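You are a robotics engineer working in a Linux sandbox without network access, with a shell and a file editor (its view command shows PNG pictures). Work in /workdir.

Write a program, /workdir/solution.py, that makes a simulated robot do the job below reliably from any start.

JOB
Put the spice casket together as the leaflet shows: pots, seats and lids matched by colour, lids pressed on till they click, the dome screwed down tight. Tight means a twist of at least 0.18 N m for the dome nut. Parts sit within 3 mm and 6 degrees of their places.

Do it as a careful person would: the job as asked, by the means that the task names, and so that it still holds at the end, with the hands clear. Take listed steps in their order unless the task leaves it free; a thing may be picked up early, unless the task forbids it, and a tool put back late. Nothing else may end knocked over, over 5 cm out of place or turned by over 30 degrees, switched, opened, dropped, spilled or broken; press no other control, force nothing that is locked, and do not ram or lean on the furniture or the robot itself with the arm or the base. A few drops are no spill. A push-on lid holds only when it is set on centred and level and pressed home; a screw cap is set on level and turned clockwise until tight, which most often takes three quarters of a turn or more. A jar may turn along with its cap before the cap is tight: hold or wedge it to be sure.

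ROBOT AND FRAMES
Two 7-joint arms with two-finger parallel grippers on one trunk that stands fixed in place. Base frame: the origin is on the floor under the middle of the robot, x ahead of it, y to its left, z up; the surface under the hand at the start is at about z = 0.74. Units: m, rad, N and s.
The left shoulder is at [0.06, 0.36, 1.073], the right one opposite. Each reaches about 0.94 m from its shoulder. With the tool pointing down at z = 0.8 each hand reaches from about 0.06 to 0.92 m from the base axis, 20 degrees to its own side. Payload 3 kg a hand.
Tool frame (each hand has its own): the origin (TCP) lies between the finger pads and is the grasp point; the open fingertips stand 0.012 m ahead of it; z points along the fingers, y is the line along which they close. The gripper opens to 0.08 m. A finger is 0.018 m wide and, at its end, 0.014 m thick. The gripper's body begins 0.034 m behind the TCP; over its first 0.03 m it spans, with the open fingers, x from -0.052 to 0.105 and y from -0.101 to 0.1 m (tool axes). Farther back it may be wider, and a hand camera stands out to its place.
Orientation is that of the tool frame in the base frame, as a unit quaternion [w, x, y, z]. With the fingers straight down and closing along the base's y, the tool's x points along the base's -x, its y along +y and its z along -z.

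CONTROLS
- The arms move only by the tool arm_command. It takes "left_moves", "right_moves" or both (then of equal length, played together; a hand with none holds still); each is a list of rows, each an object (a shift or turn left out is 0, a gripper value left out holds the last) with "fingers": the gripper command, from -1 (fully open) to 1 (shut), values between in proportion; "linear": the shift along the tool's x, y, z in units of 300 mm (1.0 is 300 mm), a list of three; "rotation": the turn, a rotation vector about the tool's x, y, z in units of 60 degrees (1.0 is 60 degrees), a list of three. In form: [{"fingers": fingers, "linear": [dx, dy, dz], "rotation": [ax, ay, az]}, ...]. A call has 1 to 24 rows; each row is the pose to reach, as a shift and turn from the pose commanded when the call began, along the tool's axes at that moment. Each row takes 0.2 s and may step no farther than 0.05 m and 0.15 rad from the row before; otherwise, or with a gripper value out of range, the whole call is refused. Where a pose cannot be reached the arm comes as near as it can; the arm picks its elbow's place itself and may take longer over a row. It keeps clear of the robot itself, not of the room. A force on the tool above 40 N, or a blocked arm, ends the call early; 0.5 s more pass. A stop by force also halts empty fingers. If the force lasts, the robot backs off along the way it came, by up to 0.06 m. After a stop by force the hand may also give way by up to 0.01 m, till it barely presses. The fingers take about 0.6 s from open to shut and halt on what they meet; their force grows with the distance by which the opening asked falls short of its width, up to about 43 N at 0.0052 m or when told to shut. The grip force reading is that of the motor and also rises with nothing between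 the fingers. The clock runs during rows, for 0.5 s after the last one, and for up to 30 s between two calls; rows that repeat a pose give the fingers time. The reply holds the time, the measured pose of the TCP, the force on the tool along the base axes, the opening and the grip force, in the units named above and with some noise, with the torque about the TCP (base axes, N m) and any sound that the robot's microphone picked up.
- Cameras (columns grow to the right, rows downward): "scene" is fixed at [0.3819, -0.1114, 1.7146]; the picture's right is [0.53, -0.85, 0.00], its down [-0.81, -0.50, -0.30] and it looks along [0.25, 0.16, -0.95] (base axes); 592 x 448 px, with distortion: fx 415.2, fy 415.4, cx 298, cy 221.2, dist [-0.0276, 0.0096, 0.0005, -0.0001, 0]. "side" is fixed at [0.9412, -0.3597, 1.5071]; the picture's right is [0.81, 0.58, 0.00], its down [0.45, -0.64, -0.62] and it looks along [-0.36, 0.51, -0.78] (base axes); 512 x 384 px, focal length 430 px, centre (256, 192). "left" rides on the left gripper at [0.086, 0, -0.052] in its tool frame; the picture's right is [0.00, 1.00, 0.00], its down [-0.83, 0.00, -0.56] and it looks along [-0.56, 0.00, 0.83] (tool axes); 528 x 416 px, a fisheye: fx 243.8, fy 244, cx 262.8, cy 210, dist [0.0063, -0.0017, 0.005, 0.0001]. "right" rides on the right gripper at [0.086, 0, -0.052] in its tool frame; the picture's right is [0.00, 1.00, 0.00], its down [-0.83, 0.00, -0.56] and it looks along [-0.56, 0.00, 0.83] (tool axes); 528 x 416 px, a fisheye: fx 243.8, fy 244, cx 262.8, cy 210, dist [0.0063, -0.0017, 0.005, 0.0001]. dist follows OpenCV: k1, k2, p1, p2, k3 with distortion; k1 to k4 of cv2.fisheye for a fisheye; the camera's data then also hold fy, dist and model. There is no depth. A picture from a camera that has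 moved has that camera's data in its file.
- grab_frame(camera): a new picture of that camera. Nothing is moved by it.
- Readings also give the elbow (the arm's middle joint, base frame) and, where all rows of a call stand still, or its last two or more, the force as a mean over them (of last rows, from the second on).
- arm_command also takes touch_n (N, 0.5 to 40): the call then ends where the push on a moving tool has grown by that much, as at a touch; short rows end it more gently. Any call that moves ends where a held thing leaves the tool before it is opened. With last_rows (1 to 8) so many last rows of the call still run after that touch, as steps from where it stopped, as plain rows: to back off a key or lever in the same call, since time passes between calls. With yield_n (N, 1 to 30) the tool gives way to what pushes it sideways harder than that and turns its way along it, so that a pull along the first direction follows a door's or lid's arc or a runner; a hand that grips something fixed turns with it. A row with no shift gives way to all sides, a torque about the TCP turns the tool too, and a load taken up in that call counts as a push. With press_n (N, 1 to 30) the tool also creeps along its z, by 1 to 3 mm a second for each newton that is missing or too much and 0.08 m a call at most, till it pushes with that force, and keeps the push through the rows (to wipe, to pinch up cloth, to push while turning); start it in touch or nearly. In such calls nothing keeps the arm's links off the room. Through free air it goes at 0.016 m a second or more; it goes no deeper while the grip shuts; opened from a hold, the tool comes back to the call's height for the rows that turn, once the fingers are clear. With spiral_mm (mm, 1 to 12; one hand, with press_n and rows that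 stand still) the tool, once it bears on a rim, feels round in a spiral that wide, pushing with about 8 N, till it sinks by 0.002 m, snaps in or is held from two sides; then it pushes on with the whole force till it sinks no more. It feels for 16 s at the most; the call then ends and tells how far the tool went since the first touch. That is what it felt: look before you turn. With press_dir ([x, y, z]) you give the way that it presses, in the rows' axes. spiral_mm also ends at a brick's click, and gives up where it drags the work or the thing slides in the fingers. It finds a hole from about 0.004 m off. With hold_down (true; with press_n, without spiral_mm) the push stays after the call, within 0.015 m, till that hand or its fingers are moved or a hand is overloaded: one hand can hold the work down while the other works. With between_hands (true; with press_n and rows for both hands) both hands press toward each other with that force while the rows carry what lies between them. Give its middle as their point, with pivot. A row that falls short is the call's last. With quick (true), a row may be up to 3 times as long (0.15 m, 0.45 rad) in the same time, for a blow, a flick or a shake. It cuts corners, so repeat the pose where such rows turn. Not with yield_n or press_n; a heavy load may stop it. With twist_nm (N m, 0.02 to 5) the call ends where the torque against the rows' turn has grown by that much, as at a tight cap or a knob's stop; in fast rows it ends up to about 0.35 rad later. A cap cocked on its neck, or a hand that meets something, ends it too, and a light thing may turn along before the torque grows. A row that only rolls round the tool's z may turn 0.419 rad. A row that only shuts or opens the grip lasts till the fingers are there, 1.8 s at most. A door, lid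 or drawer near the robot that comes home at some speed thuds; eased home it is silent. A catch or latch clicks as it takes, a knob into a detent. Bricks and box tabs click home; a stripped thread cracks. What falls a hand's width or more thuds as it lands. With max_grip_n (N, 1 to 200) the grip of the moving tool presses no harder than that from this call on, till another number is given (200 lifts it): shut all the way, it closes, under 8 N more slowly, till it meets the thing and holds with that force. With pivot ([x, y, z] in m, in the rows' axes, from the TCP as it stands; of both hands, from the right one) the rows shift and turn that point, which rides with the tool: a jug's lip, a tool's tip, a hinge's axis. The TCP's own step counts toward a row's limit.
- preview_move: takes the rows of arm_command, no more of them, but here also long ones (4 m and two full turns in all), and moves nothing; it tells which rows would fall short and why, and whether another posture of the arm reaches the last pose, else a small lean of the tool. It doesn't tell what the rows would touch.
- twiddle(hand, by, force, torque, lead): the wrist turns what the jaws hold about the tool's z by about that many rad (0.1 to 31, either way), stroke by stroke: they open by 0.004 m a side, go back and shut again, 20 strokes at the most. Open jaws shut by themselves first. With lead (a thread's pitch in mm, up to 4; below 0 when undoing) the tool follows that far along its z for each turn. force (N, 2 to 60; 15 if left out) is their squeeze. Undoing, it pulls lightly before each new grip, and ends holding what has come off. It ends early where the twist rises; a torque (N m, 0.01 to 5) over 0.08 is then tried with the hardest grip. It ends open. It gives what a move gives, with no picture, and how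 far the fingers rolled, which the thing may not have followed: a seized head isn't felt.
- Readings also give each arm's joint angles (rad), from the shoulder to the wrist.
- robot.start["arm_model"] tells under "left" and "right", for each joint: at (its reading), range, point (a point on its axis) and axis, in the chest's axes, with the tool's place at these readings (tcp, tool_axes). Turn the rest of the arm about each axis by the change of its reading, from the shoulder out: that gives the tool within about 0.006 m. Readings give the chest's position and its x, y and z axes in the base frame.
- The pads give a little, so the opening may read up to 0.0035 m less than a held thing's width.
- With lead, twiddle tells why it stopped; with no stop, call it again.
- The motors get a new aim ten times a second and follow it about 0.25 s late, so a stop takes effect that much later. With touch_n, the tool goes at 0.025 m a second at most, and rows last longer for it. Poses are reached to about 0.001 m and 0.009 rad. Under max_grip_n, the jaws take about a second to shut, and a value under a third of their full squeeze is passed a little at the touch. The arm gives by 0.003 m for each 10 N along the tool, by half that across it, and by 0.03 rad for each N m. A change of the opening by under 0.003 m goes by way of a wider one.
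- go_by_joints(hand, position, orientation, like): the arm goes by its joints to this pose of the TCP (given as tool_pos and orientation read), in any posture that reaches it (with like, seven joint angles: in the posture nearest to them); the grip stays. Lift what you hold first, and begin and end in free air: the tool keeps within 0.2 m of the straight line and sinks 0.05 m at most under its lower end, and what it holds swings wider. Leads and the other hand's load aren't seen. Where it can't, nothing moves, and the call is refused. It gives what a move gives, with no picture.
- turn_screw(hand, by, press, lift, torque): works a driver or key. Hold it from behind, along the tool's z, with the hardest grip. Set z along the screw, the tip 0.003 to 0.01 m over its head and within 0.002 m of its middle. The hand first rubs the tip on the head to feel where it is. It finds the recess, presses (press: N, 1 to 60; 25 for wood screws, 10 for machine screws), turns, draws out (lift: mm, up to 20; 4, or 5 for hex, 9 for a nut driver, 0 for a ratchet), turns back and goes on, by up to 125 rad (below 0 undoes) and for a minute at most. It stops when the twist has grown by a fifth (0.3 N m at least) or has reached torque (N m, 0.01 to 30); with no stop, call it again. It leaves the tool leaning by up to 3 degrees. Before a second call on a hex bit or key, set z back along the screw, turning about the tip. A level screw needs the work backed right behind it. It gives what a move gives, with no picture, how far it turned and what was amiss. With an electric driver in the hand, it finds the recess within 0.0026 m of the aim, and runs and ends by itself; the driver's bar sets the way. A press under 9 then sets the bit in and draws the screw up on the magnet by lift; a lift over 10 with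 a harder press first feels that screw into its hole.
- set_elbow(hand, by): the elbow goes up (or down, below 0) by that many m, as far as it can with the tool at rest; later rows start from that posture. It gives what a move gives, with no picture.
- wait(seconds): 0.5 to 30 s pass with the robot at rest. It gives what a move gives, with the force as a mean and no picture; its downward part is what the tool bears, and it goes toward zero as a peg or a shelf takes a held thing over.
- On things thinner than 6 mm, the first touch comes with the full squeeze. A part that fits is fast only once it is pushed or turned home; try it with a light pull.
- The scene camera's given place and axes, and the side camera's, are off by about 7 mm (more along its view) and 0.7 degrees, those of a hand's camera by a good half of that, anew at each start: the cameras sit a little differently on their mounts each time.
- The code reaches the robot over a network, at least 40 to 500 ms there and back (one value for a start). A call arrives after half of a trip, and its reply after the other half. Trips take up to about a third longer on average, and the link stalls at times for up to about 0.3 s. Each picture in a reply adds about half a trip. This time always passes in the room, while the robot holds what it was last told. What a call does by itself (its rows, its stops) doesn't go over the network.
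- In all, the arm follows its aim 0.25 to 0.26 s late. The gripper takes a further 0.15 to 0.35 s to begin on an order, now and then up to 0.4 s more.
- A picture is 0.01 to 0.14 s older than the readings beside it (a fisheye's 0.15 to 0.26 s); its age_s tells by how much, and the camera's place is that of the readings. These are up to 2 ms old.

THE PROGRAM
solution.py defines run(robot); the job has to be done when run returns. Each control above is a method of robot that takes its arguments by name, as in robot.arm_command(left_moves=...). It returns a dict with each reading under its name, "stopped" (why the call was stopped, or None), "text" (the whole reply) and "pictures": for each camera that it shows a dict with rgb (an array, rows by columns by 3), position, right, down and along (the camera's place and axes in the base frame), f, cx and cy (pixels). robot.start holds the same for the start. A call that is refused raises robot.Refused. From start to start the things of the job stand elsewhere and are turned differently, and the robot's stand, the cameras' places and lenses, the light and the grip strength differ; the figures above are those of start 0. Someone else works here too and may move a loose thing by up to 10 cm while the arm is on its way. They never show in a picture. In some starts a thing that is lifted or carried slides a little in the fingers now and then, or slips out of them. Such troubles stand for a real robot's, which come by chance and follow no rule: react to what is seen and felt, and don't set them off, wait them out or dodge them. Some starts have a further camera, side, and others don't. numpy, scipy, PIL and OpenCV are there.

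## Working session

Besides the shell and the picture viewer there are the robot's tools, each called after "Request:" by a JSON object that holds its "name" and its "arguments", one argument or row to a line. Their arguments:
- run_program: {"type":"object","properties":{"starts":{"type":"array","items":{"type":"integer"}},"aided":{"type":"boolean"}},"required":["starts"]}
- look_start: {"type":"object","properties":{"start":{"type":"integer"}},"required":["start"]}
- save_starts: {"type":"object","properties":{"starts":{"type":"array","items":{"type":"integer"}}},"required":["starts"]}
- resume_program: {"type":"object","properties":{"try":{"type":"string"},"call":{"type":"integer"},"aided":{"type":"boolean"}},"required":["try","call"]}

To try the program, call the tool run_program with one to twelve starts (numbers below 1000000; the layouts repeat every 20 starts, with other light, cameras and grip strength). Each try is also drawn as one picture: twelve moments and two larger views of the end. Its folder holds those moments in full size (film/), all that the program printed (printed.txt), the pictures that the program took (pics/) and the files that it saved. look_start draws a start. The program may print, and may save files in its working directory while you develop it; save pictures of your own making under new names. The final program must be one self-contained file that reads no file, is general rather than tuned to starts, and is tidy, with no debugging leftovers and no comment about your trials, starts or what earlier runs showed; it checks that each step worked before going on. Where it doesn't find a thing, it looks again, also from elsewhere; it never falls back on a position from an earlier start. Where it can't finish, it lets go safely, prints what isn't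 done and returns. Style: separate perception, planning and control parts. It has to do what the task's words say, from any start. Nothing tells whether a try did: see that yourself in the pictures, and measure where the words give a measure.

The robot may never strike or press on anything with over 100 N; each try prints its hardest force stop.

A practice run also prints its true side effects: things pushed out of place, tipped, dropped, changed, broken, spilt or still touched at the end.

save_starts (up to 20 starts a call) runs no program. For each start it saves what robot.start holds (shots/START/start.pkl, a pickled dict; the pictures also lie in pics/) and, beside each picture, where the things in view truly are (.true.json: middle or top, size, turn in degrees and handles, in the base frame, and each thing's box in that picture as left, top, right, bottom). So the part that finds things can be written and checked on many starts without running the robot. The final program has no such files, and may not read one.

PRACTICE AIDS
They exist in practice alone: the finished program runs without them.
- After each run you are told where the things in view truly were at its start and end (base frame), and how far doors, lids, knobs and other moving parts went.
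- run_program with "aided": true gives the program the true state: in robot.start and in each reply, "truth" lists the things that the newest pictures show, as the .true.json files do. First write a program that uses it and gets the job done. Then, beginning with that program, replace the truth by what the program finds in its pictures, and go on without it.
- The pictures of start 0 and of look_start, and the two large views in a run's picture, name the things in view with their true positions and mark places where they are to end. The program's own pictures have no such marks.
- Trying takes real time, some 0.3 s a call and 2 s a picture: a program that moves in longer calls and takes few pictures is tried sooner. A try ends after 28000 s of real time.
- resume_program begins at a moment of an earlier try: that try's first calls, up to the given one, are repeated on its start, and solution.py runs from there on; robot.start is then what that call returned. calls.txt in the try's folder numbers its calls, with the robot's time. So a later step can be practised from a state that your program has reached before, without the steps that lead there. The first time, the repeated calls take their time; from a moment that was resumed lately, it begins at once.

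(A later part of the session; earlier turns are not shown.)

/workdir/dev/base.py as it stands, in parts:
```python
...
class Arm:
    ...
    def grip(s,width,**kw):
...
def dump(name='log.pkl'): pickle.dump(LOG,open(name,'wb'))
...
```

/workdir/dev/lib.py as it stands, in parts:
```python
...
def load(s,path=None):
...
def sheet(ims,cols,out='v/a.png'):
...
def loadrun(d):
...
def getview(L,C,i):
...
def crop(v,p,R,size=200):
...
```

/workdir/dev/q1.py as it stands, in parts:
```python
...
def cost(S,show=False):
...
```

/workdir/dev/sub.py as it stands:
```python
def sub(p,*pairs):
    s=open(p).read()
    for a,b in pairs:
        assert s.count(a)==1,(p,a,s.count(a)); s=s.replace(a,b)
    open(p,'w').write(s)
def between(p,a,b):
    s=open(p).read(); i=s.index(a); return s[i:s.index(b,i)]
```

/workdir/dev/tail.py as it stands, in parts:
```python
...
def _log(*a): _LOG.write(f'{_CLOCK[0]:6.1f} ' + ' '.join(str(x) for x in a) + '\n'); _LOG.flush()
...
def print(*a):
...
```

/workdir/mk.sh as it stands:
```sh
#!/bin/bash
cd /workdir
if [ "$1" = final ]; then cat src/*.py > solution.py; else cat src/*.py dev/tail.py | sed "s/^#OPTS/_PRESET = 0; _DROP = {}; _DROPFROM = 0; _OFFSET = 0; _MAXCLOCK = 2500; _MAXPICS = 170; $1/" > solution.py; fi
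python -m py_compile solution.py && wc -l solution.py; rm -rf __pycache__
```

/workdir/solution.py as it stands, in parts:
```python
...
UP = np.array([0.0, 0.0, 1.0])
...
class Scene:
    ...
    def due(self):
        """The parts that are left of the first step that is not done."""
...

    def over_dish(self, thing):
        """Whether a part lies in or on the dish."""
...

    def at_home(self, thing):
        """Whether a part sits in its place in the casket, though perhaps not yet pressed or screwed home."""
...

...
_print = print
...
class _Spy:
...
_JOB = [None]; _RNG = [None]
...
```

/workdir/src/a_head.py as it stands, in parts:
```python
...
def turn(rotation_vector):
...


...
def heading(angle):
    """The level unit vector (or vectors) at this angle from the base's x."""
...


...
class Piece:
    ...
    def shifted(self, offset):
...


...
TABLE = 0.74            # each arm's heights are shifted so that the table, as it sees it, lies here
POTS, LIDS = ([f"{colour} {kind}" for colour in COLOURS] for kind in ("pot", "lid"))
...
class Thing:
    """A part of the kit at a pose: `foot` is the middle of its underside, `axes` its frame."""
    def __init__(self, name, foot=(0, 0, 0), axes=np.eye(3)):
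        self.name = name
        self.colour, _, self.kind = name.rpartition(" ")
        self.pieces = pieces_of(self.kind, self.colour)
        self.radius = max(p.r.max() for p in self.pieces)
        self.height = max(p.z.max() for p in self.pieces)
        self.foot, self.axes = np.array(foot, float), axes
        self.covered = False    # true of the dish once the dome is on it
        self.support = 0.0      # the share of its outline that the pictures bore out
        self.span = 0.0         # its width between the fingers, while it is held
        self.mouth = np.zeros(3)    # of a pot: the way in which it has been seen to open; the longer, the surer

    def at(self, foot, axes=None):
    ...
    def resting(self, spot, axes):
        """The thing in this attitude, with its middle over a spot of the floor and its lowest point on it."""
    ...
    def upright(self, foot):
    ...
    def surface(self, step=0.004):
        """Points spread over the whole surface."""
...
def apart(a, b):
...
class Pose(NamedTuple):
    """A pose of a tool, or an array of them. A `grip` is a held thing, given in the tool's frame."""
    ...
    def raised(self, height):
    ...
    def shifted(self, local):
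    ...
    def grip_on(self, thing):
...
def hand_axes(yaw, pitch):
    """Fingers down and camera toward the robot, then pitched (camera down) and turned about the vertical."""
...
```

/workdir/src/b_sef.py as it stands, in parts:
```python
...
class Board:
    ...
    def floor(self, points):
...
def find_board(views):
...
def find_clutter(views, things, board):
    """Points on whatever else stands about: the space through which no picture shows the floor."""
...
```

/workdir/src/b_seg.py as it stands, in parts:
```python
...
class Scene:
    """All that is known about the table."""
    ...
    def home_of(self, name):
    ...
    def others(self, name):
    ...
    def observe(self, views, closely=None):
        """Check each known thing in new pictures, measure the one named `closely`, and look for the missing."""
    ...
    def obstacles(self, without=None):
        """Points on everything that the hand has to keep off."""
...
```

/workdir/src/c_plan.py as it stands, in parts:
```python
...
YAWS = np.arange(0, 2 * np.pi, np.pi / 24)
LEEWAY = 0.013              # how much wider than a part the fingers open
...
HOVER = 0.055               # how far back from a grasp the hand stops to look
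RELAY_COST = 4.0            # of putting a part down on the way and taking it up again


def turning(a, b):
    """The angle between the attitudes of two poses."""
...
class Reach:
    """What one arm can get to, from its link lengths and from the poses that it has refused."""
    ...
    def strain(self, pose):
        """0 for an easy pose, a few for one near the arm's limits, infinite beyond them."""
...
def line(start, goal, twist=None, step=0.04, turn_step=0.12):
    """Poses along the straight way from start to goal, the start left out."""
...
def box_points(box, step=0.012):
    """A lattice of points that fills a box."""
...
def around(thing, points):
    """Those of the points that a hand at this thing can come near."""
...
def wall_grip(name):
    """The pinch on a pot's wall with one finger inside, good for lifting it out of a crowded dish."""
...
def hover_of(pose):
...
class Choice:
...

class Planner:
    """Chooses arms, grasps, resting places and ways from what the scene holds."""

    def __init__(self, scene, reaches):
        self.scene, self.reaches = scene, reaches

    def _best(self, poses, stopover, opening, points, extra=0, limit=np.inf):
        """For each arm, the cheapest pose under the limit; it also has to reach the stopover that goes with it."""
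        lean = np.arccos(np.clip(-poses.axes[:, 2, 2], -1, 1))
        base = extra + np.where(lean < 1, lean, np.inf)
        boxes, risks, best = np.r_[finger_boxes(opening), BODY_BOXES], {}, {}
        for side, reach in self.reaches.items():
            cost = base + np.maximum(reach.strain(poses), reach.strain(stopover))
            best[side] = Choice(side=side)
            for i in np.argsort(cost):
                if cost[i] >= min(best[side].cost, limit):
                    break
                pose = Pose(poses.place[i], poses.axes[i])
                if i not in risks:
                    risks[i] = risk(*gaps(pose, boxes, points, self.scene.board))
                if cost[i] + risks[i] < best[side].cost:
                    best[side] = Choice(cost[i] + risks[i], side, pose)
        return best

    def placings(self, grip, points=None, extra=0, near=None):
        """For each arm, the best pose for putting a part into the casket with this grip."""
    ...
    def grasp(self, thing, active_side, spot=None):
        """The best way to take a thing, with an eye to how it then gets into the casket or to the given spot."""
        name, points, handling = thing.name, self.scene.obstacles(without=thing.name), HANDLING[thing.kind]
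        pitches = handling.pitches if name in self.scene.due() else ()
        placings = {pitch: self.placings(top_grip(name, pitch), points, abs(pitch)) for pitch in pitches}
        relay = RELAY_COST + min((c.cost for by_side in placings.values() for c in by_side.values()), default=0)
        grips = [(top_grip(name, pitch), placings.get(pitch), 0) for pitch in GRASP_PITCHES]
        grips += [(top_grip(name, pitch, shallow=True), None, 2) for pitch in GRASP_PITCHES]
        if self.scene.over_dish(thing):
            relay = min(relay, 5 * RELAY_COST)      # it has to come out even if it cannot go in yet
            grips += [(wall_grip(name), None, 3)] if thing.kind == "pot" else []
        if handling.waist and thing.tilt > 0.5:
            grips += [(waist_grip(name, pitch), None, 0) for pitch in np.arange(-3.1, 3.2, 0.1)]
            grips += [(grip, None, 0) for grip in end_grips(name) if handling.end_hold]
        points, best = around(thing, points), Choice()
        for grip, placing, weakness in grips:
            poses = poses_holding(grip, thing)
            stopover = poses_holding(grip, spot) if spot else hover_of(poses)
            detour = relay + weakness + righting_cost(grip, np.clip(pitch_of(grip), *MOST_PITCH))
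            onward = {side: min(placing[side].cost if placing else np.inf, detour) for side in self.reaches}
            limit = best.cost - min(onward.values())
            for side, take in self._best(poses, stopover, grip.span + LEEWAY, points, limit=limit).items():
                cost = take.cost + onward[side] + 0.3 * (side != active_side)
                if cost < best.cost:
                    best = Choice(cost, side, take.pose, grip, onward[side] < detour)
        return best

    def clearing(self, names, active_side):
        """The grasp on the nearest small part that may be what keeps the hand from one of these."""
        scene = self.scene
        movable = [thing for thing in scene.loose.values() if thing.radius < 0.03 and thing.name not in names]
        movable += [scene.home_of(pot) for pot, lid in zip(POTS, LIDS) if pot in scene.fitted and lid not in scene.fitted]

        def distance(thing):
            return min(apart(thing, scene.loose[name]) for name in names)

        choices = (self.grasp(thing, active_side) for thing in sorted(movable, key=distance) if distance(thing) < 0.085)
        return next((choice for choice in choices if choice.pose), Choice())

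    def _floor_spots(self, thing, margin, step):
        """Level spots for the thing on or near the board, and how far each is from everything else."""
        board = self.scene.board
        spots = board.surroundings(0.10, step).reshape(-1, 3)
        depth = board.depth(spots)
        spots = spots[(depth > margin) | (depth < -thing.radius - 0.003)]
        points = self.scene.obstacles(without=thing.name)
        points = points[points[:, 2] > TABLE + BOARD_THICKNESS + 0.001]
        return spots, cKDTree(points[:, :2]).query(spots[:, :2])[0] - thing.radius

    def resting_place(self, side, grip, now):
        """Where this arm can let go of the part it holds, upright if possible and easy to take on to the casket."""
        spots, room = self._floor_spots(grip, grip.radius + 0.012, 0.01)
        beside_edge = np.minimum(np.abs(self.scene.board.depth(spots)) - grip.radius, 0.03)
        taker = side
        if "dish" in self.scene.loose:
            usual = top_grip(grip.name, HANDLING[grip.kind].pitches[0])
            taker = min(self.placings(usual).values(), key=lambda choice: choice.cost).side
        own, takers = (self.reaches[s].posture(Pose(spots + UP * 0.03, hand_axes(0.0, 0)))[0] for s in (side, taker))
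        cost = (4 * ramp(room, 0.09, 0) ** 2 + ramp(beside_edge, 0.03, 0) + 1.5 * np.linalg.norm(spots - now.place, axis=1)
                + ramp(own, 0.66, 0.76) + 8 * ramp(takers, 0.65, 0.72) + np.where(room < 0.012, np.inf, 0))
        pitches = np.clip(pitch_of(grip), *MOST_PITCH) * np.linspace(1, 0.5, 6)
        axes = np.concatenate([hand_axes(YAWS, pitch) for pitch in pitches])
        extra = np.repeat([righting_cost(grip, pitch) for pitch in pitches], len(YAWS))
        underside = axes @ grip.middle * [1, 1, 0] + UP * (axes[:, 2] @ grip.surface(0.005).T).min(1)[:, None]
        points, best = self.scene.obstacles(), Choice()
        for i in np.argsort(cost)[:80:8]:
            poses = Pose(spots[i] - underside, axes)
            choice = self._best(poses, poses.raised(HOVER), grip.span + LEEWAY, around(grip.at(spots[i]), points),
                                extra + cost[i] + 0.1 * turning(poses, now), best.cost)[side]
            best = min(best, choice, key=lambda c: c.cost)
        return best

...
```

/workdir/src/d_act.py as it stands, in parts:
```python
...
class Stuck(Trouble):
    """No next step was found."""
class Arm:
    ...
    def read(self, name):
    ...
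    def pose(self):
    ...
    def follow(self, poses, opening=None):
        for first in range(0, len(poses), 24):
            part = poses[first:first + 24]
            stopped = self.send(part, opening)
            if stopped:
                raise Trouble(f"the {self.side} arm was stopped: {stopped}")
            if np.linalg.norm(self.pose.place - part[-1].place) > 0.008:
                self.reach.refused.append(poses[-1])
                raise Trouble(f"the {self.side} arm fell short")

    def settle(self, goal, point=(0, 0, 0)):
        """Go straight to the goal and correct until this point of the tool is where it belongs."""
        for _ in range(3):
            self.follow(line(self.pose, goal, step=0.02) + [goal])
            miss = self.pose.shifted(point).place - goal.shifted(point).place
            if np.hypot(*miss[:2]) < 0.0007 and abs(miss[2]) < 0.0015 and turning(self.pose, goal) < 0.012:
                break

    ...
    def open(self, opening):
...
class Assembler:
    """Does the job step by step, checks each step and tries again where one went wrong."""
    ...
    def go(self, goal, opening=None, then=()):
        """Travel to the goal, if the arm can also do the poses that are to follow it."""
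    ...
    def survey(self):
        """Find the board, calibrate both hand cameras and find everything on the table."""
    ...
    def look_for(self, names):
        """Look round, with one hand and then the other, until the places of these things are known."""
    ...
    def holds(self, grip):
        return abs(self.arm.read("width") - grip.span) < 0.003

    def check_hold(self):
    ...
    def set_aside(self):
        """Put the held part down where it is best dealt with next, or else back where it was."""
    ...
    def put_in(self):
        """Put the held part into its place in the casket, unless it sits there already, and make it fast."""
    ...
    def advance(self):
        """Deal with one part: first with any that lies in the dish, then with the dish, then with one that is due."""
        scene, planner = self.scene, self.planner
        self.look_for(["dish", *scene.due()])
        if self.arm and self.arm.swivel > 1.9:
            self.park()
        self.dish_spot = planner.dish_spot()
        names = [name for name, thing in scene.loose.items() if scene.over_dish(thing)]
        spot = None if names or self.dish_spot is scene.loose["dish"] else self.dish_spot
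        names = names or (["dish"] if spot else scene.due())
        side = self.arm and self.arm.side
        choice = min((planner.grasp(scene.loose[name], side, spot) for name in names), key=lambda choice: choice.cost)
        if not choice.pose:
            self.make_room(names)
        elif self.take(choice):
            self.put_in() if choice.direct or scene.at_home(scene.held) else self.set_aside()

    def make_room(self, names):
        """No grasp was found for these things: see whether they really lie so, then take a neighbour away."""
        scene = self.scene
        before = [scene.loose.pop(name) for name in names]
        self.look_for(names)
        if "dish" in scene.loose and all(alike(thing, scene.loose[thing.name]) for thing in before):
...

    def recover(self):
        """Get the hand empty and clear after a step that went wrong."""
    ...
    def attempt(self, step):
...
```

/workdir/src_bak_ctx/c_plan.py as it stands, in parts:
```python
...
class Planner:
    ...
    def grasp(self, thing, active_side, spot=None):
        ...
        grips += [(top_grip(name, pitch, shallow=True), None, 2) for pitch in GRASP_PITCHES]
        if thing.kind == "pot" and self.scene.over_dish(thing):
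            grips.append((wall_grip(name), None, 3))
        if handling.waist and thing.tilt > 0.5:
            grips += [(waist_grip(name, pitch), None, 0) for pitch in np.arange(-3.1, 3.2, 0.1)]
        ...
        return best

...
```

```bash
cd /workdir && python - <<'EOF'
import sys; sys.path.insert(0,'dev')
from sub import *
old=between('src/c_plan.py','    def clearing(self','    def _floor_spots')
sub('src/c_plan.py',(old,'''    def rough_grasp(self, thing):
        """A pinch from above across whatever width a part has there, good only for taking it elsewhere."""
        points, best = around(thing, self.scene.obstacles(without=thing.name)), Choice()
        offsets = box_points(((-0.008, 0, -0.009), (0.008, 0, 0.003)), 0.004)
        for axes in hand_axes(YAWS, 0):
            across = (thing.surface() - thing.middle) @ axes[:, 1]
            centre = thing.middle + axes[:, 1] * (across.min() + across.max()) / 2
            poses = Pose(centre + offsets @ axes.T, np.tile(axes, (len(offsets), 1, 1)))
            extra = 300 * np.linalg.norm(offsets, axis=1) + 100 * np.ptp(across)
            takes = self._best(poses, hover_of(poses), np.ptp(across) + LEEWAY, points, extra, best.cost)
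            take = cheapest(takes.values())
            if take.pose:
                best, take.grip = take, take.pose.grip_on(thing)
                best.grip.span, best.grip.give = np.ptp(across), np.ptp(across) - 0.004
        return best

    def clearing(self, names, active_side):
        """A grasp on the nearest small part that may keep the hand from one of these, or else a rough one on it."""
        scene = self.scene
        small = [thing for thing in scene.loose.values() if thing.radius < 0.03]
        wanted, movable = [t for t in small if t.name in names], [t for t in small if t.name not in names]
        movable += [scene.home_of(pot) for pot, lid in zip(POTS, LIDS)
                    if pot in scene.fitted and lid not in scene.fitted]

        def distance(thing):
            return min(apart(thing, scene.loose[name]) for name in names)

        neighbours = [thing for thing in sorted(movable, key=distance) if distance(thing) < 0.085]
        choices = chain((self.grasp(thing, active_side) for thing in neighbours), map(self.rough_grasp, wanted))
        return next((choice for choice in choices if choice.pose), Choice())

'''),
('''class Planner:
''','''def cheapest(choices):
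    return min(choices, key=lambda choice: choice.cost)


class Planner:
'''),
("            taker = min(self.placings(usual).values(), key=lambda choice: choice.cost).side\n","            taker = cheapest(self.placings(usual).values()).side\n"),
("            best = min(best, choice, key=lambda c: c.cost)\n","            best = cheapest([best, choice])\n"),
("                if cost[i] + risks[i] < best[side].cost:\n","                if cost[i] + risks[i] < min(best[side].cost, limit):\n"))
sub('src/a_head.py',("        self.span = 0.0         # its width between the fingers, while it is held\n","        self.span = 0.0         # its width between the fingers, while it is held\n        self.give = 0.003       # how much less than that they may read\n"))
sub('src/d_act.py',
("        return abs(self.arm.read(\"width\") - grip.span) < 0.003\n","        return -grip.give < self.arm.read(\"width\") - grip.span < 0.003\n"),
("        choice = min((planner.grasp(scene.loose[name], side, spot) for name in names), key=lambda choice: choice.cost)\n","        choice = cheapest(planner.grasp(scene.loose[name], side, spot) for name in names)\n"),
("""        for _ in range(3):
            self.follow(line(self.pose, goal, step=0.02) + [goal])
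            miss = self.pose.shifted(point).place - goal.shifted(point).place
            if np.hypot(*miss[:2]) < 0.0007 and abs(miss[2]) < 0.0015 and turning(self.pose, goal) < 0.012:
""","""        for tolerance in np.arange(0.0007, 0.0016, 0.00015):
            self.follow(line(self.pose, goal, step=0.02) + [goal])
            miss = self.pose.shifted(point).place - goal.shifted(point).place
            if np.hypot(*miss[:2]) < tolerance and abs(miss[2]) < 0.002 and turning(self.pose, goal) < 0.012:
"""))
EOF
grep -n "span" src/*.py | cut -c1-170
cat > dev/r4.py <<'EOF'
exec(open('/workdir/dev/lib.py').read())
L,C=loadrun('021_start110'); V0=[getview(L,C,i) for i,e in enumerate(L) if e['tag']=='cal']; sc=Scene(find_board(V0)); sc.observe(V0); sc.clutter=find_clutter(V0,sc.others(None),sc.board)
sc.loose={'dish':sc.loose['dish'].upright([0.632,0.158,0.752])}; sc.fitted=POTS+LIDS+['dome']
sc.observe([getview(L,C,i) for i in range(len(L)-3,len(L))]); n=sc.loose['nut']; print(n.middle,n.axis,sc.board.depth(n.middle))
st=pickle.load(open('shots/10/start.pkl','rb')); P=Planner(sc,{s:Reach(s,st) for s in('left','right')})
t=time.process_time(); print(P.grasp(n,'left').cost,time.process_time()-t)
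t=time.process_time(); c=P.clearing(['nut'],'left'); print(c.cost,c.side,c.pose,c.grip.span,time.process_time()-t)
r=P.resting_place(c.side,c.grip,c.pose); print(r.cost,r.pose)
ok=[]
for depth in (0.009,0.011,0.014,0.018,0.025):
  for tilt in (90,138):
    row=''
    for a in np.arange(0,6.28,0.5):
        th=Thing('nut').resting(np.array([0.6-depth,0.009,TABLE]),turn(heading(a)*np.radians(tilt))); sc.loose['nut']=th
        row+='X' if (sc.board.floor(th.surface())>th.surface()[:,2]+0.002).any() else 'g' if P.grasp(th,'left').pose else 'r' if P.rough_grasp(th).pose else '-'
    print(depth,tilt,row)
sheet([crop(getview(L,C,i),n.middle,0.05,300) for i in range(len(L)-3,len(L))],3)
EOF
export OMP_NUM_THREADS=1; python dev/r4.py
```

```text
src/a_head.py:171:        self.span = 0.0         # its width between the fingers, while it is held
src/c_plan.py:134:    thing.span = handling.width
src/c_plan.py:142:    thing.span = 2 * thing.radius
src/c_plan.py:149:    thing.span = thing.height
src/c_plan.py:158:    thing.span = 0.0045
src/c_plan.py:238:        return self._best(poses, lookouts, grip.span + LEEWAY, points, extra)
src/c_plan.py:261:            for side, take in self._best(poses, stopover, grip.span + LEEWAY, points, limit=limit).items():
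src/c_plan.py:280:                best.grip.span, best.grip.give = np.ptp(across), np.ptp(across) - 0.004
src/c_plan.py:326:            choice = self._best(poses, poses.raised(HOVER), grip.span + LEEWAY, around(grip.at(spots[i]), points),
src/d_act.py:279:        return -grip.give < self.arm.read("width") - grip.span < 0.003
src/d_act.py:294:        self.go(hover, choice.grip.span + LEEWAY, then=[choice.pose])
src/d_act.py:318:        self.arm.open(thing.span + LEEWAY)
src/d_act.py:404:        arm.open(self.grip.span + LEEWAY)
[0.59 0.01 0.75] [ 0.05  0.67 -0.74] -0.01568865780859538
inf 0.9555226540000028
6.688214030801596 left Pose(place=array([0.58, 0.  , 0.75]), axes=array([[ 0.92,  0.38,  0.  ],
       [ 0.38, -0.92,  0.  ],
       [ 0.  ,  0.  , -1.  ]])) 0.02944609436213296 2.806805892
inf None
0.009 90 XX-X-XXXXXXXX
0.009 138 XX---XXXXXXXX
0.011 90 X------XXXXXX
0.011 138 XX----XXXXXXX
0.014 90 rrrrrrrrrXXXr
0.014 138 rrrrrrrrrXXrr
0.018 90 rrrrgrrgrrrrr
0.018 138 rrrrgrrrrrrrr
0.025 90 rgrrgrrgrrgrr
0.025 138 rrrrgrrrrrgrr
```

View /workdir/v/a.png

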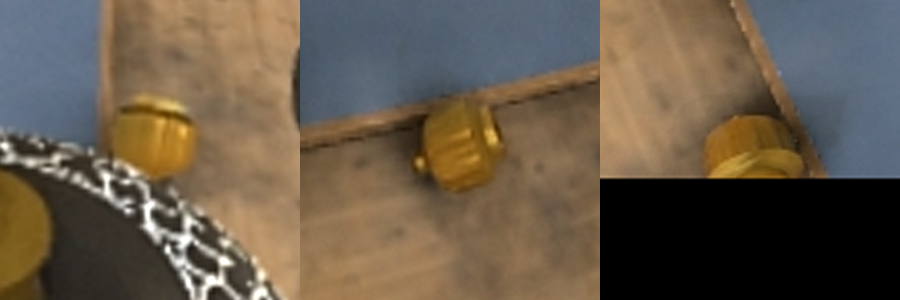

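```bash
cd /workdir && python - <<'EOF'
import sys; sys.path.insert(0,'dev')
from sub import *
sub('src/c_plan.py',
("* np.linspace(1, 0.5, 6)\n","* np.array([1, 0.9, 0.8, 0.7, 0.55, 0])\n"),
("            poses = Pose(spots[i] - underside, axes)\n","            poses = Pose(spots[i] - underside, axes).raised(0.002)\n"),
("        points, best = around(thing, self.scene.obstacles(without=thing.name)), Choice()\n        offsets","        points, best = around(thing, self.scene.obstacles(without=thing.name)), Choice()\n        outline = thing.surface() - thing.middle\n        offsets"),
("            across = (thing.surface() - thing.middle) @ axes[:, 1]\n","            across = outline @ axes[:, 1]\n"))
EOF
export OMP_NUM_THREADS=1; sed -i 's/^for depth in (.*/for depth in ():/' dev/r4.py; python dev/r4.py; ./mk.sh "_PRESET=1"; sed -n 362,374p runs/021_start110/calls.txt | cut -c1-150; grep -n "_PRESET" -A4 dev/tail.py | head
```

```text
[0.59 0.01 0.75] [ 0.05  0.67 -0.74] -0.01568865780859538
inf 1.0798727739999983
6.688214030801596 left Pose(place=array([0.58, 0.  , 0.75]), axes=array([[ 0.92,  0.38,  0.  ],
       [ 0.38, -0.92,  0.  ],
       [ 0.  ,  0.  , -1.  ]])) 0.02944609436213296 3.2779364750000006
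11.306942878407513 Pose(place=array([ 0.55, -0.01,  0.76]), axes=array([[ 0.92,  0.38,  0.  ],
       [ 0.38, -0.92,  0.  ],
       [ 0.  ,  0.  , -1.  ]]))
2069 solution.py
362 558.1 s arm_command
363 559.9 s arm_command
364 561.2 s arm_command
365 561.4 s preview_move
366 563.9 s arm_command
367 565.2 s arm_command
368 566.5 s arm_command
369 567.6 s wait
370 567.6 s grab_frame
371 570.5 s preview_move
372 572.5 s arm_command
373 573.5 s wait
374 573.5 s grab_frame
60:    if _PRESET:
61-        c = lambda n: np.array(_TRUTH[n]['centre']) - _TRUTH['dish']['centre']
62-        s.fitted = [n for n in POTS + LIDS if n in _TRUTH and abs(np.hypot(*c(n)[:2]) - 0.04) < 0.002 and abs(c(n)[2] + (0.031 if 'pot' in n else 0.006)) < 0.0015]
63-        _log('PRESET', s.fitted)
64-_wrap(Scene, '__init__', _preset)
```

```bash
cd /workdir && python - <<'EOF'
import sys; sys.path.insert(0,'dev')
from sub import *
sub('dev/tail.py',("        _log('PRESET', s.fitted)\n","        if np.linalg.norm(c('dome')) < 0.004: s.fitted = POTS + LIDS + ['dome']\n        _log('PRESET', s.fitted)\n"))
EOF
./mk.sh "_PRESET=1"
```

```text
2070 solution.py
```

Request:
{"name": "resume_program", "arguments": {
  "try": "021_start110",
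  "call": 374,
  "aided": true
}}

```text
start 110: the program ran to its end; ended at 1469 s after 667 calls; force stops 7, the hardest at 50 N; side effects: none; picture: runs/022_start110/film.png
truly, at the start (base frame, m): casket dish middle [0.605, 0.157, 0.807], turned 0.0 degrees; red spice pot middle [0.818, 0.017, 0.771], turned -138.0 degrees; green spice pot middle [0.558, -0.185, 0.759], turned -85.0 degrees; blue spice pot middle [0.56, 0.007, 0.759], turned 20.0 degrees; white spice pot middle [0.8, -0.056, 0.771], turned -90.0 degrees; engraved dome middle [0.72, 0.342, 0.796], turned -90.0 degrees; red pot lid middle [0.64, -0.056, 0.763], turned -90.0 degrees; green pot lid middle [0.72, 0.056, 0.763], turned 176.0 degrees; blue pot lid middle [0.827, -0.185, 0.758], turned 121.0 degrees; white pot lid middle [0.72, -0.056, 0.763], turned -90.0 degrees; dome nut middle [0.573, -0.075, 0.755], turned -38.0 degrees; tumbler middle [0.625, -0.232, 0.769], turned -90.0 degrees; tumbler middle [0.625, -0.313, 0.769], turned -90.0 degrees; tumbler middle [0.625, -0.394, 0.769], turned -90.0 degrees; tumbler middle [0.706, -0.232, 0.769], turned -90.0 degrees; tumbler middle [0.706, -0.313, 0.769], turned -90.0 degrees
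truly, at the end (base frame, m): casket dish middle [0.636, 0.152, 0.807], turned -12.0 degrees; red spice pot middle [0.536, 0.314, 0.759], turned 113.0 degrees; green spice pot middle [0.614, 0.186, 0.776], turned -130.0 degrees; blue spice pot middle [0.603, 0.131, 0.776], turned -27.0 degrees; white spice pot middle [0.659, 0.118, 0.776], turned -169.0 degrees; engraved dome middle [0.73, 0.337, 0.796], turned -92.0 degrees; red pot lid middle [0.67, 0.173, 0.768], turned -80.0 degrees; green pot lid middle [0.614, 0.186, 0.804], turned 21.0 degrees; blue pot lid middle [0.824, -0.16, 0.763], turned 124.0 degrees; white pot lid middle [0.728, -0.061, 0.763], turned -92.0 degrees; dome nut middle [0.573, -0.075, 0.755], turned -38.0 degrees; brown carton left bottom flap middle [0.438, -0.54, 0.748], turned to 0.0 degrees (shut 90.0, open 0.0); brown carton front bottom flap middle [0.434, -0.57, 0.742], turned to 0.0 degrees (shut 90.0, open 0.0); brown carton left wall middle [0.515, -0.54, 0.748], turned to 2.0 degrees (shut 90.0, open 0.0); brown carton middle [0.515, -0.57, 0.742], turned -90.0 degrees; brown carton left top flap middle [0.592, -0.54, 0.748], turned to 0.0 degrees (shut 90.0, open 0.0)
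truly, parts that move: brown carton left bottom flap turns from 90 (shut) to 0 (open) degrees: 0 at the start, 0 to 0 on the way, 0 at the end; brown carton front bottom flap turns from 90 (shut) to 0 (open) degrees: 0 at the start, 0 to 0 on the way, 0 at the end; brown carton left wall turns from 90 (shut) to 0 (open) degrees: 2 at the start, 2 to 2 on the way, 2 at the end; brown carton left top flap turns from 90 (shut) to 0 (open) degrees: 0 at the start, 0 to 0 on the way, 0 at the end; brown carton back bottom flap turns from 90 (shut) to 0 (open) degrees: 0 at the start, 0 to 0 on the way, 0 at the end; brown carton back wall turns from 90 (shut) to 0 (open) degrees: 178 at the start, 178 to 178 on the way, 178 at the end
684 trouble: the dish is no longer where it was
728 trouble: the dish is no longer where it was
766 trouble: the dish is no longer where it was
994 trouble: the left arm was stopped: stopped in row 10 (left hand): the held thing left the tool; the commanded pose is now the measured one
1055 trouble: the left arm fell short
1469 not done: red pot, red lid, blue lid, white lid, dome, nut
fitted 4 clock 1469.0 cpu 139
```

```bash
cd /workdir && grep -v '^ *[0-9.]*   #' runs/022_start110/log.txt | cut -c1-165 | grep -v FITTED | head -130
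```

```text
 636.9 PRESET ['green lid']
 636.9 SEE dish [588.  151.4 806.5] tilt 8.4 sup 0.58 | err [-0.  -0.6  0.5] true tilt 9 (#74)
 636.9 SEE dome [729.7 336.6 796.1] tilt 0.0 sup 1.02 | err [-0.3 -0.4  0.1] true tilt 0 (#74)
 636.9 SEE red pot [820.1  14.7 770.7] tilt 0.0 sup 0.83 | err [ 0.1  0.7 -0.3] true tilt 0 (#74)
 636.9 SEE blue lid [ 824.1 -160.4  762.8] tilt 0.0 sup 0.70 | err [ 0.1 -0.4 -0.2] true tilt 0 (#74)
 636.9 SEE white lid [727.7 -60.3 762.8] tilt 0.0 sup 0.70 | err [-0.3  0.7 -0.2] true tilt 0 (#74)
 636.9 SEE nut [573.1 -74.7 754.8] tilt 0.0 sup 0.91 | err [ 0.1  0.3 -0.2] true tilt 0 (#74)
 636.9 SEE green pot [568.9 184.1 772.6] tilt 8.4 sup 0.76 | err [-0.1  0.1  0.6] true tilt 9 (#74)
 636.9 SEE blue pot [559.7 128.5 771. ] tilt 8.4 sup 0.76 | err [-0.3  0.5  1. ] true tilt 9 (#74)
 636.9 SEE white pot [614.8 119.2 779.1] tilt 8.4 sup 0.89 | err [-0.2  0.2  1.1] true tilt 9 (#74)
 636.9 MISSING ['red lid']
 636.9 TAKE white pot right cost 1.6 direct True pitch -0.25 z [-0.8  1.1 -9.9] cpu 62
 676.2 SEE white pot [615.1 119.5 779.1] tilt 8.4 sup 0.74 | err [0.1 0.5 1.1] true tilt 9 (#82)
 676.2 MISSING ['red lid']
 684.5 PRINT trouble: the dish is no longer where it was
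 684.5 ASIDE
 692.2 GRIP white pot [ 504.7 -177.6  787.2] tilt 0.5 sup 0.87 | err [-0.3  0.4  0.2] true tilt 1 (#91) moved [-0.  0.  0.] [-0.  0. -0.] foot [-8.6  0.  33.2] pitch
 692.2 MISSING ['red lid']
 701.0 SEE white pot [ 507.7 -178.5  758.7] tilt 0.0 sup 0.86 | err [ 0.7  0.5 -0.3] true tilt 0 (#99)
 701.0 MISSING ['red lid']
 701.0 TAKE blue pot right cost 2.0 direct True pitch -0.12 z [ 2.2  1.  -9.7] cpu 68
 718.5 SEE blue pot [559.5 128.4 771. ] tilt 8.4 sup 0.88 | err [-0.5  0.4  1. ] true tilt 9 (#108)
 718.5 MISSING ['red lid']
 728.2 PRINT trouble: the dish is no longer where it was
 728.2 ASIDE
 734.5 GRIP blue pot [508.5  12.8 784.8] tilt 0.1 sup 0.82 | err [ 0.5 -0.2  0.8] true tilt 0 (#118) moved [ 0.  0. -0.] [-0. -0.  0.] foot [-4.2  0.  35.9] pitch 6.
 734.5 MISSING ['red lid']
 744.4 SEE blue pot [505.4  11.3 758.7] tilt 0.0 sup 0.77 | err [-0.6 -0.7 -0.3] true tilt 0 (#125)
 744.4 SEE red lid [ 634.3 -336.   759.8] tilt 18.4 sup 0.65 | err [  10.3 -510.   -13.2] true tilt 7 (#125)
 744.4 TAKE green pot right cost 2.4 direct True pitch -0.12 z [ 2.4 -0.7 -9.7] cpu 79
 757.8 SEE green pot [568.5 184.4 772.6] tilt 8.4 sup 0.85 | err [-0.5  0.4  0.6] true tilt 9 (#133)
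 765.8 PRINT trouble: the dish is no longer where it was
 765.8 ASIDE
 772.6 GRIP green pot [655.3  13.3 796.3] tilt 0.2 sup 0.66 | err [0.3 0.3 1.3] true tilt 0 (#143) moved [ 0. -0. -0.] [-0.  0.  0.] foot [-1.6 -0.  33.4] pitch 6.9
 781.8 SEE green pot [656.9  12.4 770.7] tilt 0.0 sup 0.53 | err [-1.1  1.4 -0.3] true tilt 0 (#152)
 781.8 TAKE dish right cost 4.3 direct False pitch 0.12 z [ 1.8  1.2 -9.8] cpu 81
 794.5 SEE dish [587.6 152.3 806.5] tilt 8.5 sup 0.67 | err [-0.4  0.3  0.5] true tilt 9 (#160)
 800.5 ASIDE
 803.6 GRIP dish [640.1 150.6 832.4] tilt 0.3 sup 0.84 | err [0.1 0.6 0.4] true tilt 0 (#168) moved [-0.  0. -0.] [-0.  0.  0.] foot [10.   0.  87.7] pitch -6.9
 811.8 SEE dish [640.4 152.6 806.2] tilt 0.0 sup 0.64 | err [-0.6  1.6 -0.8] true tilt 0 (#176)
 811.8 TAKE blue pot right cost 1.2 direct True pitch -0.12 z [ 0.5 -1.1 -9.9] cpu 85
 817.9 SEE blue pot [505.1  12.2 758.7] tilt 0.0 sup 0.58 | err [-0.9  0.2 -0.3] true tilt 0 (#180)
 831.3 GRIP blue pot [603.8 105.8 888.4] tilt 0.4 sup 0.85 | err [-0.2 -1.2 -0.6] true tilt 1 (#189) moved [ 0.  0. -0.] [-0.  0.  0.] foot [-4.7  0.  34.7] pitch 6.
 831.3 SEE dish [640.4 151.1 806.2] tilt 0.0 sup 0.68 | err [-0.6  0.1 -0.8] true tilt 0 (#189)
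 831.3 LOWER blue pot offset [-0. -0.  0.]
 838.6 HEIGHT 0.7
 838.6 HEIGHT 0.7
 838.6 HEIGHT 0.7
 843.8 SEE dish [640.  151.3 806.2] tilt 0.0 sup 0.68 | err [-1.   0.3 -0.8] true tilt 0 (#200)
 843.8 PRINT blue pot: in place
 843.8 TAKE white pot left cost 1.4 direct True pitch -0.12 z [ 1.2 -0.2 -9.9] cpu 88
 865.0 SEE white pot [ 506.9 -179.4  758.7] tilt 0.0 sup 0.81 | err [-0.1 -0.4 -0.3] true tilt 0 (#209)
 878.7 GRIP white pot [688.9 111.8 889.1] tilt 0.2 sup 0.82 | err [-0.1 -0.2  0.1] true tilt 0 (#218) moved [ 0. -0. -0.] [ 0.  0. -0.] foot [-4.9 -0.  34.6] pitch 6
 878.7 SEE dish [640.6 151.  806.2] tilt 0.0 sup 0.68 | err [-0.4 -0.  -0.8] true tilt 0 (#218)
 878.7 LOWER white pot offset [-0. -0.  0.]
 885.7 HEIGHT 5.3
 887.1 HEIGHT 0.5
 887.1 HEIGHT 0.5
 892.1 SEE dish [640.4 150.5 806.2] tilt 0.0 sup 0.70 | err [ 0.4 -0.5 -0.8] true tilt 0 (#230)
 892.1 PRINT white pot: in place
 892.1 TAKE green pot left cost 1.7 direct True pitch -0.25 z [-1.2 -2.1 -9.7] cpu 90
 898.3 SEE green pot [658.8  12.8 770.7] tilt 0.0 sup 0.59 | err [-0.2 -0.2 -0.3] true tilt 0 (#234)
 909.9 GRIP green pot [643.  231.5 879.6] tilt 0.2 sup 0.70 | err [-0.   0.5  1.6] true tilt 0 (#242) moved [-0.   0.1  0.5] [ 0.  -0.1 -0. ] foot [-9.7  0.1 34.8] p
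 909.9 SEE dish [640.2 150.4 806.2] tilt 0.0 sup 0.65 | err [ 0.2 -0.6 -0.8] true tilt 0 (#242)
 909.9 LOWER green pot offset [0. 0. 0.]
 918.9 HEIGHT 8.1
 920.4 HEIGHT 3.1
 938.3 HEIGHT 2.9
 944.0 SEE dish [636.4 152.3 806.2] tilt 0.0 sup 0.75 | err [ 0.4  0.3 -0.8] true tilt 0 (#260)
 944.0 PRINT green pot: in place
 944.0 TAKE red pot left cost 6.1 direct False pitch -0.55 z [ 5.  -1.4 -8.5] cpu 92
 956.5 SEE red pot [819.7  13.9 770.7] tilt 0.0 sup 0.86 | err [-0.3 -0.1 -0.3] true tilt 0 (#265)
 962.1 ASIDE
 967.9 GRIP red pot [508.8  21.7 785.2] tilt 0.2 sup 0.89 | err [-0.2  0.7 -0.8] true tilt 0 (#273) moved [-0. -0.  0.] [0. 0. 0.] foot [-20.2  -0.   33.2] pitch 31.
 976.3 SEE red pot [505.5  22.  758.7] tilt 0.0 sup 0.88 | err [-0.5 -1.  -0.3] true tilt 0 (#281)
 976.3 TAKE red pot left cost 1.6 direct True pitch -0.12 z [-0.6 -1.  -9.9] cpu 94
 985.7 SEE red pot [505.7  22.8 758.7] tilt 0.0 sup 0.92 | err [-0.3 -0.2 -0.3] true tilt 0 (#286)
 994.3 PRINT trouble: the left arm was stopped: stopped in row 10 (left hand): the held thing left the tool; the commanded pose is now the measured one
 997.8 SEE red pot [576.8  32.7 761.6] tilt 90.4 sup 0.92 | err [-0.2 -0.3 -0.4] true tilt 90 (#296)
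 997.8 TAKE red pot left cost 7.0 direct False pitch -1.10 z [-4.2  2.5 -8.7] cpu 98
1015.5 SEE red pot [576.6  32.2 762.2] tilt 90.2 sup 0.80 | err [-0.4 -0.8  0.2] true tilt 90 (#305)
1020.9 ASIDE
1027.0 GRIP red pot [508.3  22.8 790.8] tilt 11.6 sup 0.72 | err [ 0.3 -0.2  0.8] true tilt 11 (#312) moved [ 0.  0. -0.] [ 0.  0. -0.] foot [-20.9   0.   13.4] pitc
1034.1 SEE red pot [507.9  19.7 758.7] tilt 0.0 sup 0.85 | err [-0.1 -0.3 -0.3] true tilt 0 (#319)
1034.1 TAKE red pot left cost 1.6 direct True pitch -0.12 z [-0.2  1.2 -9.9] cpu 100
1038.6 SEE red pot [507.9  19.4 758.7] tilt 0.0 sup 0.92 | err [-0.1 -0.6 -0.3] true tilt 0 (#323)
1050.4 GRIP red pot [683.5 182.  887.3] tilt 0.3 sup 0.82 | err [ 0.5  1.  -0.7] true tilt 1 (#331) moved [-0.  0. -0.] [ 0.  0. -0.] foot [-3.   0.  36.1] pitch 6.9
1050.4 SEE dish [636.3 152.4 806.2] tilt 0.0 sup 0.71 | err [ 0.3  0.4 -0.8] true tilt 0 (#331)
1050.4 LOWER red pot offset [-0.  0.  0.]
1055.0 PRINT trouble: the left arm fell short
1055.0 ASIDE
1061.4 GRIP red pot [535.3 311.  789.3] tilt 2.9 sup 0.90 | err [0.3 0.  0.3] true tilt 4 (#339) moved [ 1.1  0.1 -1. ] [-0.1  2.6  0. ] foot [-1.   0.1 35.1] pitch 
1070.6 SEE red pot [535.7 312.1 758.7] tilt 0.0 sup 0.93 | err [ 0.7  0.1 -0.3] true tilt 0 (#348)
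1083.9 SEE red pot [535.3 312.5 758.7] tilt 0.0 sup 0.84 | err [ 0.3  0.5 -0.3] true tilt 0 (#360)
1083.9 TAKE red pot left cost 4.9 direct False pitch 0.00 z [  0.   0. -10.] cpu 105
1092.0 SEE red pot [536.2 311.7 758.7] tilt 0.0 sup 0.92 | err [ 1.2 -0.3 -0.3] true tilt 0 (#364)
1100.0 ASIDE
1103.0 GRIP red pot [538.2 312.  786. ] tilt 0.4 sup 0.87 | err [ 1.2  0.  -0. ] true tilt 1 (#374) moved [-0.  0. -0.] [-0.  0. -0.] foot [ 1.2 -0.  18.5] pitch -0.
1110.3 SEE red pot [536.7 311.3 758.7] tilt 0.0 sup 0.94 | err [ 0.7  0.3 -0.3] true tilt 0 (#381)
1126.1 SEE red pot [535.6 311.5 758.7] tilt 0.0 sup 0.86 | err [-0.4  0.5 -0.3] true tilt 0 (#393)
1126.1 TAKE red pot left cost 4.9 direct False pitch 0.00 z [  0.   0. -10.] cpu 109
1133.1 SEE red pot [536.5 311.2 758.7] tilt 0.0 sup 0.93 | err [ 0.5  0.2 -0.3] true tilt 0 (#397)
1138.1 ASIDE
1141.0 GRIP red pot [537.  312.1 784.9] tilt 0.3 sup 0.84 | err [ 1.   0.1 -0.1] true tilt 0 (#404) moved [ 0. -0. -0.] [-0. -0.  0.] foot [ 0.6 -0.  17.9] pitch -0.
1150.2 SEE red pot [536.8 311.4 758.7] tilt 0.0 sup 0.93 | err [ 0.8 -0.6 -0.3] true tilt 0 (#413)
1165.8 SEE red pot [536.  311.5 758.7] tilt 0.0 sup 0.89 | err [ 0.  -0.5 -0.3] true tilt 0 (#425)
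1165.8 TAKE red pot left cost 4.9 direct False pitch 0.00 z [  0.   0. -10.] cpu 112
1172.9 SEE red pot [536.6 311.5 758.7] tilt 0.0 sup 0.94 | err [ 0.6 -0.5 -0.3] true tilt 0 (#429)
1177.9 ASIDE
1180.8 GRIP red pot [538.4 314.  784.2] tilt 0.2 sup 0.82 | err [ 0.4 -0.  -0.8] true tilt 0 (#436) moved [ 0. -0. -0.] [-0.  0. -0.] foot [ 0.8  0.  20.1] pitch -0.
1188.9 SEE red pot [537.7 310.6 758.7] tilt 0.0 sup 0.93 | err [ 0.7 -0.4 -0.3] true tilt 0 (#444)
1204.7 SEE red pot [536.7 310.9 758.7] tilt 0.0 sup 0.88 | err [-0.3 -0.1 -0.3] true tilt 0 (#456)
1204.7 TAKE red pot left cost 4.9 direct False pitch 0.00 z [  0.   0. -10.] cpu 116
1211.9 SEE red pot [537.5 310.6 758.7] tilt 0.0 sup 0.91 | err [ 0.5 -0.4 -0.3] true tilt 0 (#460)
1217.6 ASIDE
1220.5 GRIP red pot [535.7 311.5 784.5] tilt 0.3 sup 0.82 | err [ 0.7  0.5 -0.5] true tilt 0 (#468) moved [ 0. -0. -0.] [0. 0. 0.] foot [ 0.6 -0.  20.3] pitch -0.0
1227.8 SEE red pot [539.9 312.7 758.7] tilt 0.0 sup 0.93 | err [ 0.9 -0.3 -0.3] true tilt 0 (#475)
1243.3 SEE red pot [538.6 312.6 758.7] tilt 0.0 sup 0.88 | err [-0.4 -0.4 -0.3] true tilt 0 (#487)
1243.3 TAKE red pot left cost 4.9 direct False pitch 0.00 z [  0.   0. -10.] cpu 119
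1250.2 SEE red pot [539.7 312.7 758.7] tilt 0.0 sup 0.93 | err [ 0.7 -0.3 -0.3] true tilt 0 (#491)
1256.1 ASIDE
1259.1 GRIP red pot [536.4 313.4 786. ] tilt 0.5 sup 0.85 | err [ 0.4 -0.6 -0. ] true tilt 1 (#499) moved [0. 0. 0.] [-0. -0.  0.] foot [ 1.1  0.  19.3] pitch -0.0
1267.3 SEE red pot [537.  312.3 758.7] tilt 0.0 sup 0.93 | err [ 1.  -0.7 -0.3] true tilt 0 (#507)
1283.0 SEE red pot [535.9 312.6 758.7] tilt 0.0 sup 0.88 | err [-0.1 -0.4 -0.3] true tilt 0 (#519)
1283.0 TAKE red pot left cost 4.9 direct False pitch 0.00 z [  0.   0. -10.] cpu 123
1290.4 SEE red pot [537.  312.4 758.7] tilt 0.0 sup 0.93 | err [ 1.  -0.6 -0.3] true tilt 0 (#523)
1295.4 ASIDE
1298.3 GRIP red pot [536.  314.  784.2] tilt 0.2 sup 0.87 | err [ 1.   0.  -0.8] true tilt 1 (#530) moved [ 0. -0.  0.] [-0.  0.  0.] foot [ 2.8 -0.  19.7] pitch -0.
1306.6 SEE red pot [538.5 309.4 758.7] tilt 0.0 sup 0.92 | err [ 0.5 -0.6 -0.3] true tilt 0 (#538)
1322.1 SEE red pot [537.6 309.5 758.7] tilt 0.0 sup 0.90 | err [-0.4 -0.5 -0.3] true tilt 0 (#550)
```

View /workdir/runs/022_start110/film.png

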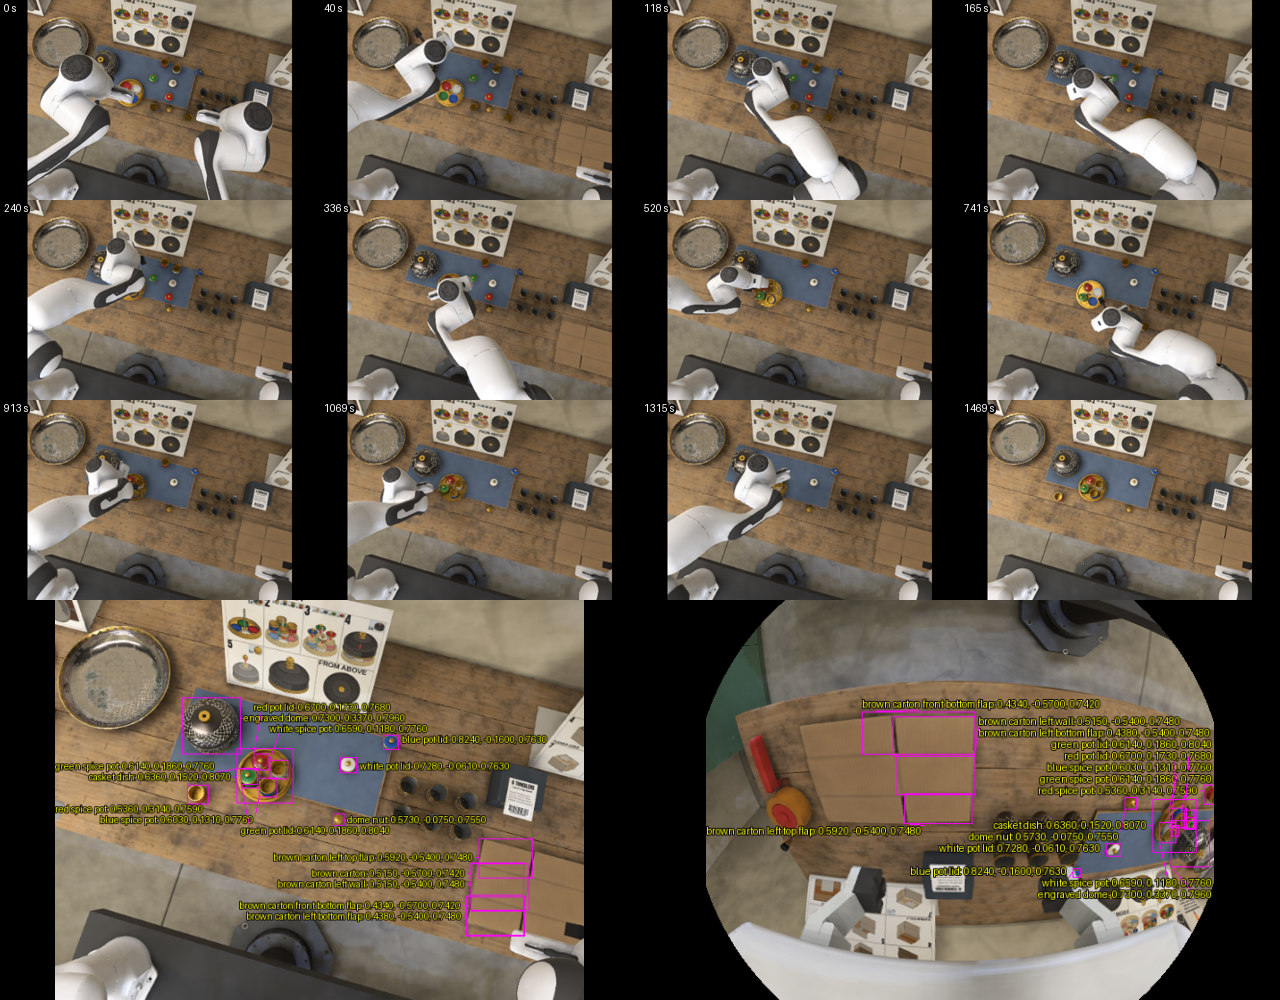

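```bash
cd /workdir && python - <<'EOF'
import sys; sys.path.insert(0,'dev')
from sub import *
sub('src/c_plan.py',
("RELAY_COST = 4.0            # of putting a part down on the way and taking it up again\n","RELAY_COST = 4.0            # of putting a part down on the way and taking it up again\nDEAD_END = 100.0            # the cost of taking a part for which no way into the casket is known\n"),
("        relay = RELAY_COST + min((c.cost for by_side in placings.values() for c in by_side.values()), default=0)\n",
 "        costs = [choice.cost for by_side in placings.values() for choice in by_side.values()]\n        relay = RELAY_COST + (min(*costs, DEAD_END) if costs else 0)\n"),
("""        if self.scene.over_dish(thing):
            relay = min(relay, 5 * RELAY_COST)      # it has to come out even if it cannot go in yet
            grips += [(wall_grip(name), None, 3)] if thing.kind == "pot" else []
""","""        if thing.kind == "pot" and self.scene.over_dish(thing):
            grips.append((wall_grip(name), None, 3))
"""))
old=between('src/d_act.py',"        names = [name for name, thing in scene.loose.items() if scene.over_dish(thing)]","    def make_room")
sub('src/d_act.py',(old,'''        fallen = [name for name, thing in scene.loose.items() if scene.over_dish(thing)]
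        spot = None if fallen or self.dish_spot is scene.loose["dish"] else self.dish_spot
        names = fallen or (["dish"] if spot else scene.due())
        choice = cheapest(planner.grasp(scene.loose[name], self.arm and self.arm.side, spot) for name in names)
        if not choice.pose:
            self.make_room(names)
        elif choice.cost > DEAD_END and not fallen:
            raise Stuck(f"no way into the casket for the {choice.grip.name}")
        elif self.take(choice):
            self.put_in() if choice.direct or scene.at_home(scene.held) else self.set_aside()

'''),
("""                self.reach.refused.append(poses[-1])
""","""                if np.linalg.norm(self.read("force")) < 5:
                    self.reach.refused.append(poses[-1])
"""))
EOF
./mk.sh "" && cat >> solution.py <<'EOF'

def run(robot):
    rng = np.random.default_rng(int(np.asarray(robot.start['pictures']['left']['rgb']).sum())); _RNG[0] = rng
    _JOB[0] = job = Assembler(_Spy(robot))
    try:
        job.survey(); sc, P = job.scene, job.planner
        for name in ['nut', 'nut', 'nut', 'red lid', 'green lid', 'white lid', 'blue pot', 'green pot', 'nut']:
            try:
                job.look_for([name]); c = P.grasp(sc.loose[name], None)
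                if not c.pose or not job.take(c): _print(name, 'no take'); continue
                g = P.resting_place(job.arm.side, job.grip, job.arm.pose).pose
                g = Pose(g.place + UP * 0.05, turn(0.5 * g.axes[:, 1] * rng.choice([-1, 1])) @ g.axes)
                if not np.isfinite(job.arm.reach.strain(g)): job.set_aside(); continue
                job.go(g); job.arm.open(0.06); job.grip = sc.held = None; job.recover()
                for k in range(3):
                    job.look_for([name]); th = sc.loose[name]
                    if th.tilt < 0.2: _print(name, 'upright'); break
                    c = P.rough_grasp(th)
                    if not c.pose: _print(name, 'no rough grasp'); break
                    if job.take(c):
                        w = job.arm.read('width'); job.set_aside(); job.look_for([name])
                        _print(name, f'tilt {np.degrees(th.tilt):.0f} span {c.grip.span*1000:.1f} width {w*1000:.1f} -> tilt {np.degrees(sc.loose[name].tilt):.0f} moved {apart(th, sc.loose[name])*1000:.0f}'); break
            except (Trouble, robot.Refused) as e:
                _print(name, 'trouble', str(e)[:90]); job.attempt(job.recover)
    except (Exception, KeyboardInterrupt): _log(traceback.format_exc()); _print(traceback.format_exc()[-700:])
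    pickle.dump(_VIEWS, open('log.pkl', 'wb'))
    pickle.dump({s: a.calibration and vars(a.calibration) for s, a in job.arms.items()}, open('cal.pkl', 'wb'))
EOF
```

```text
2073 solution.py
```

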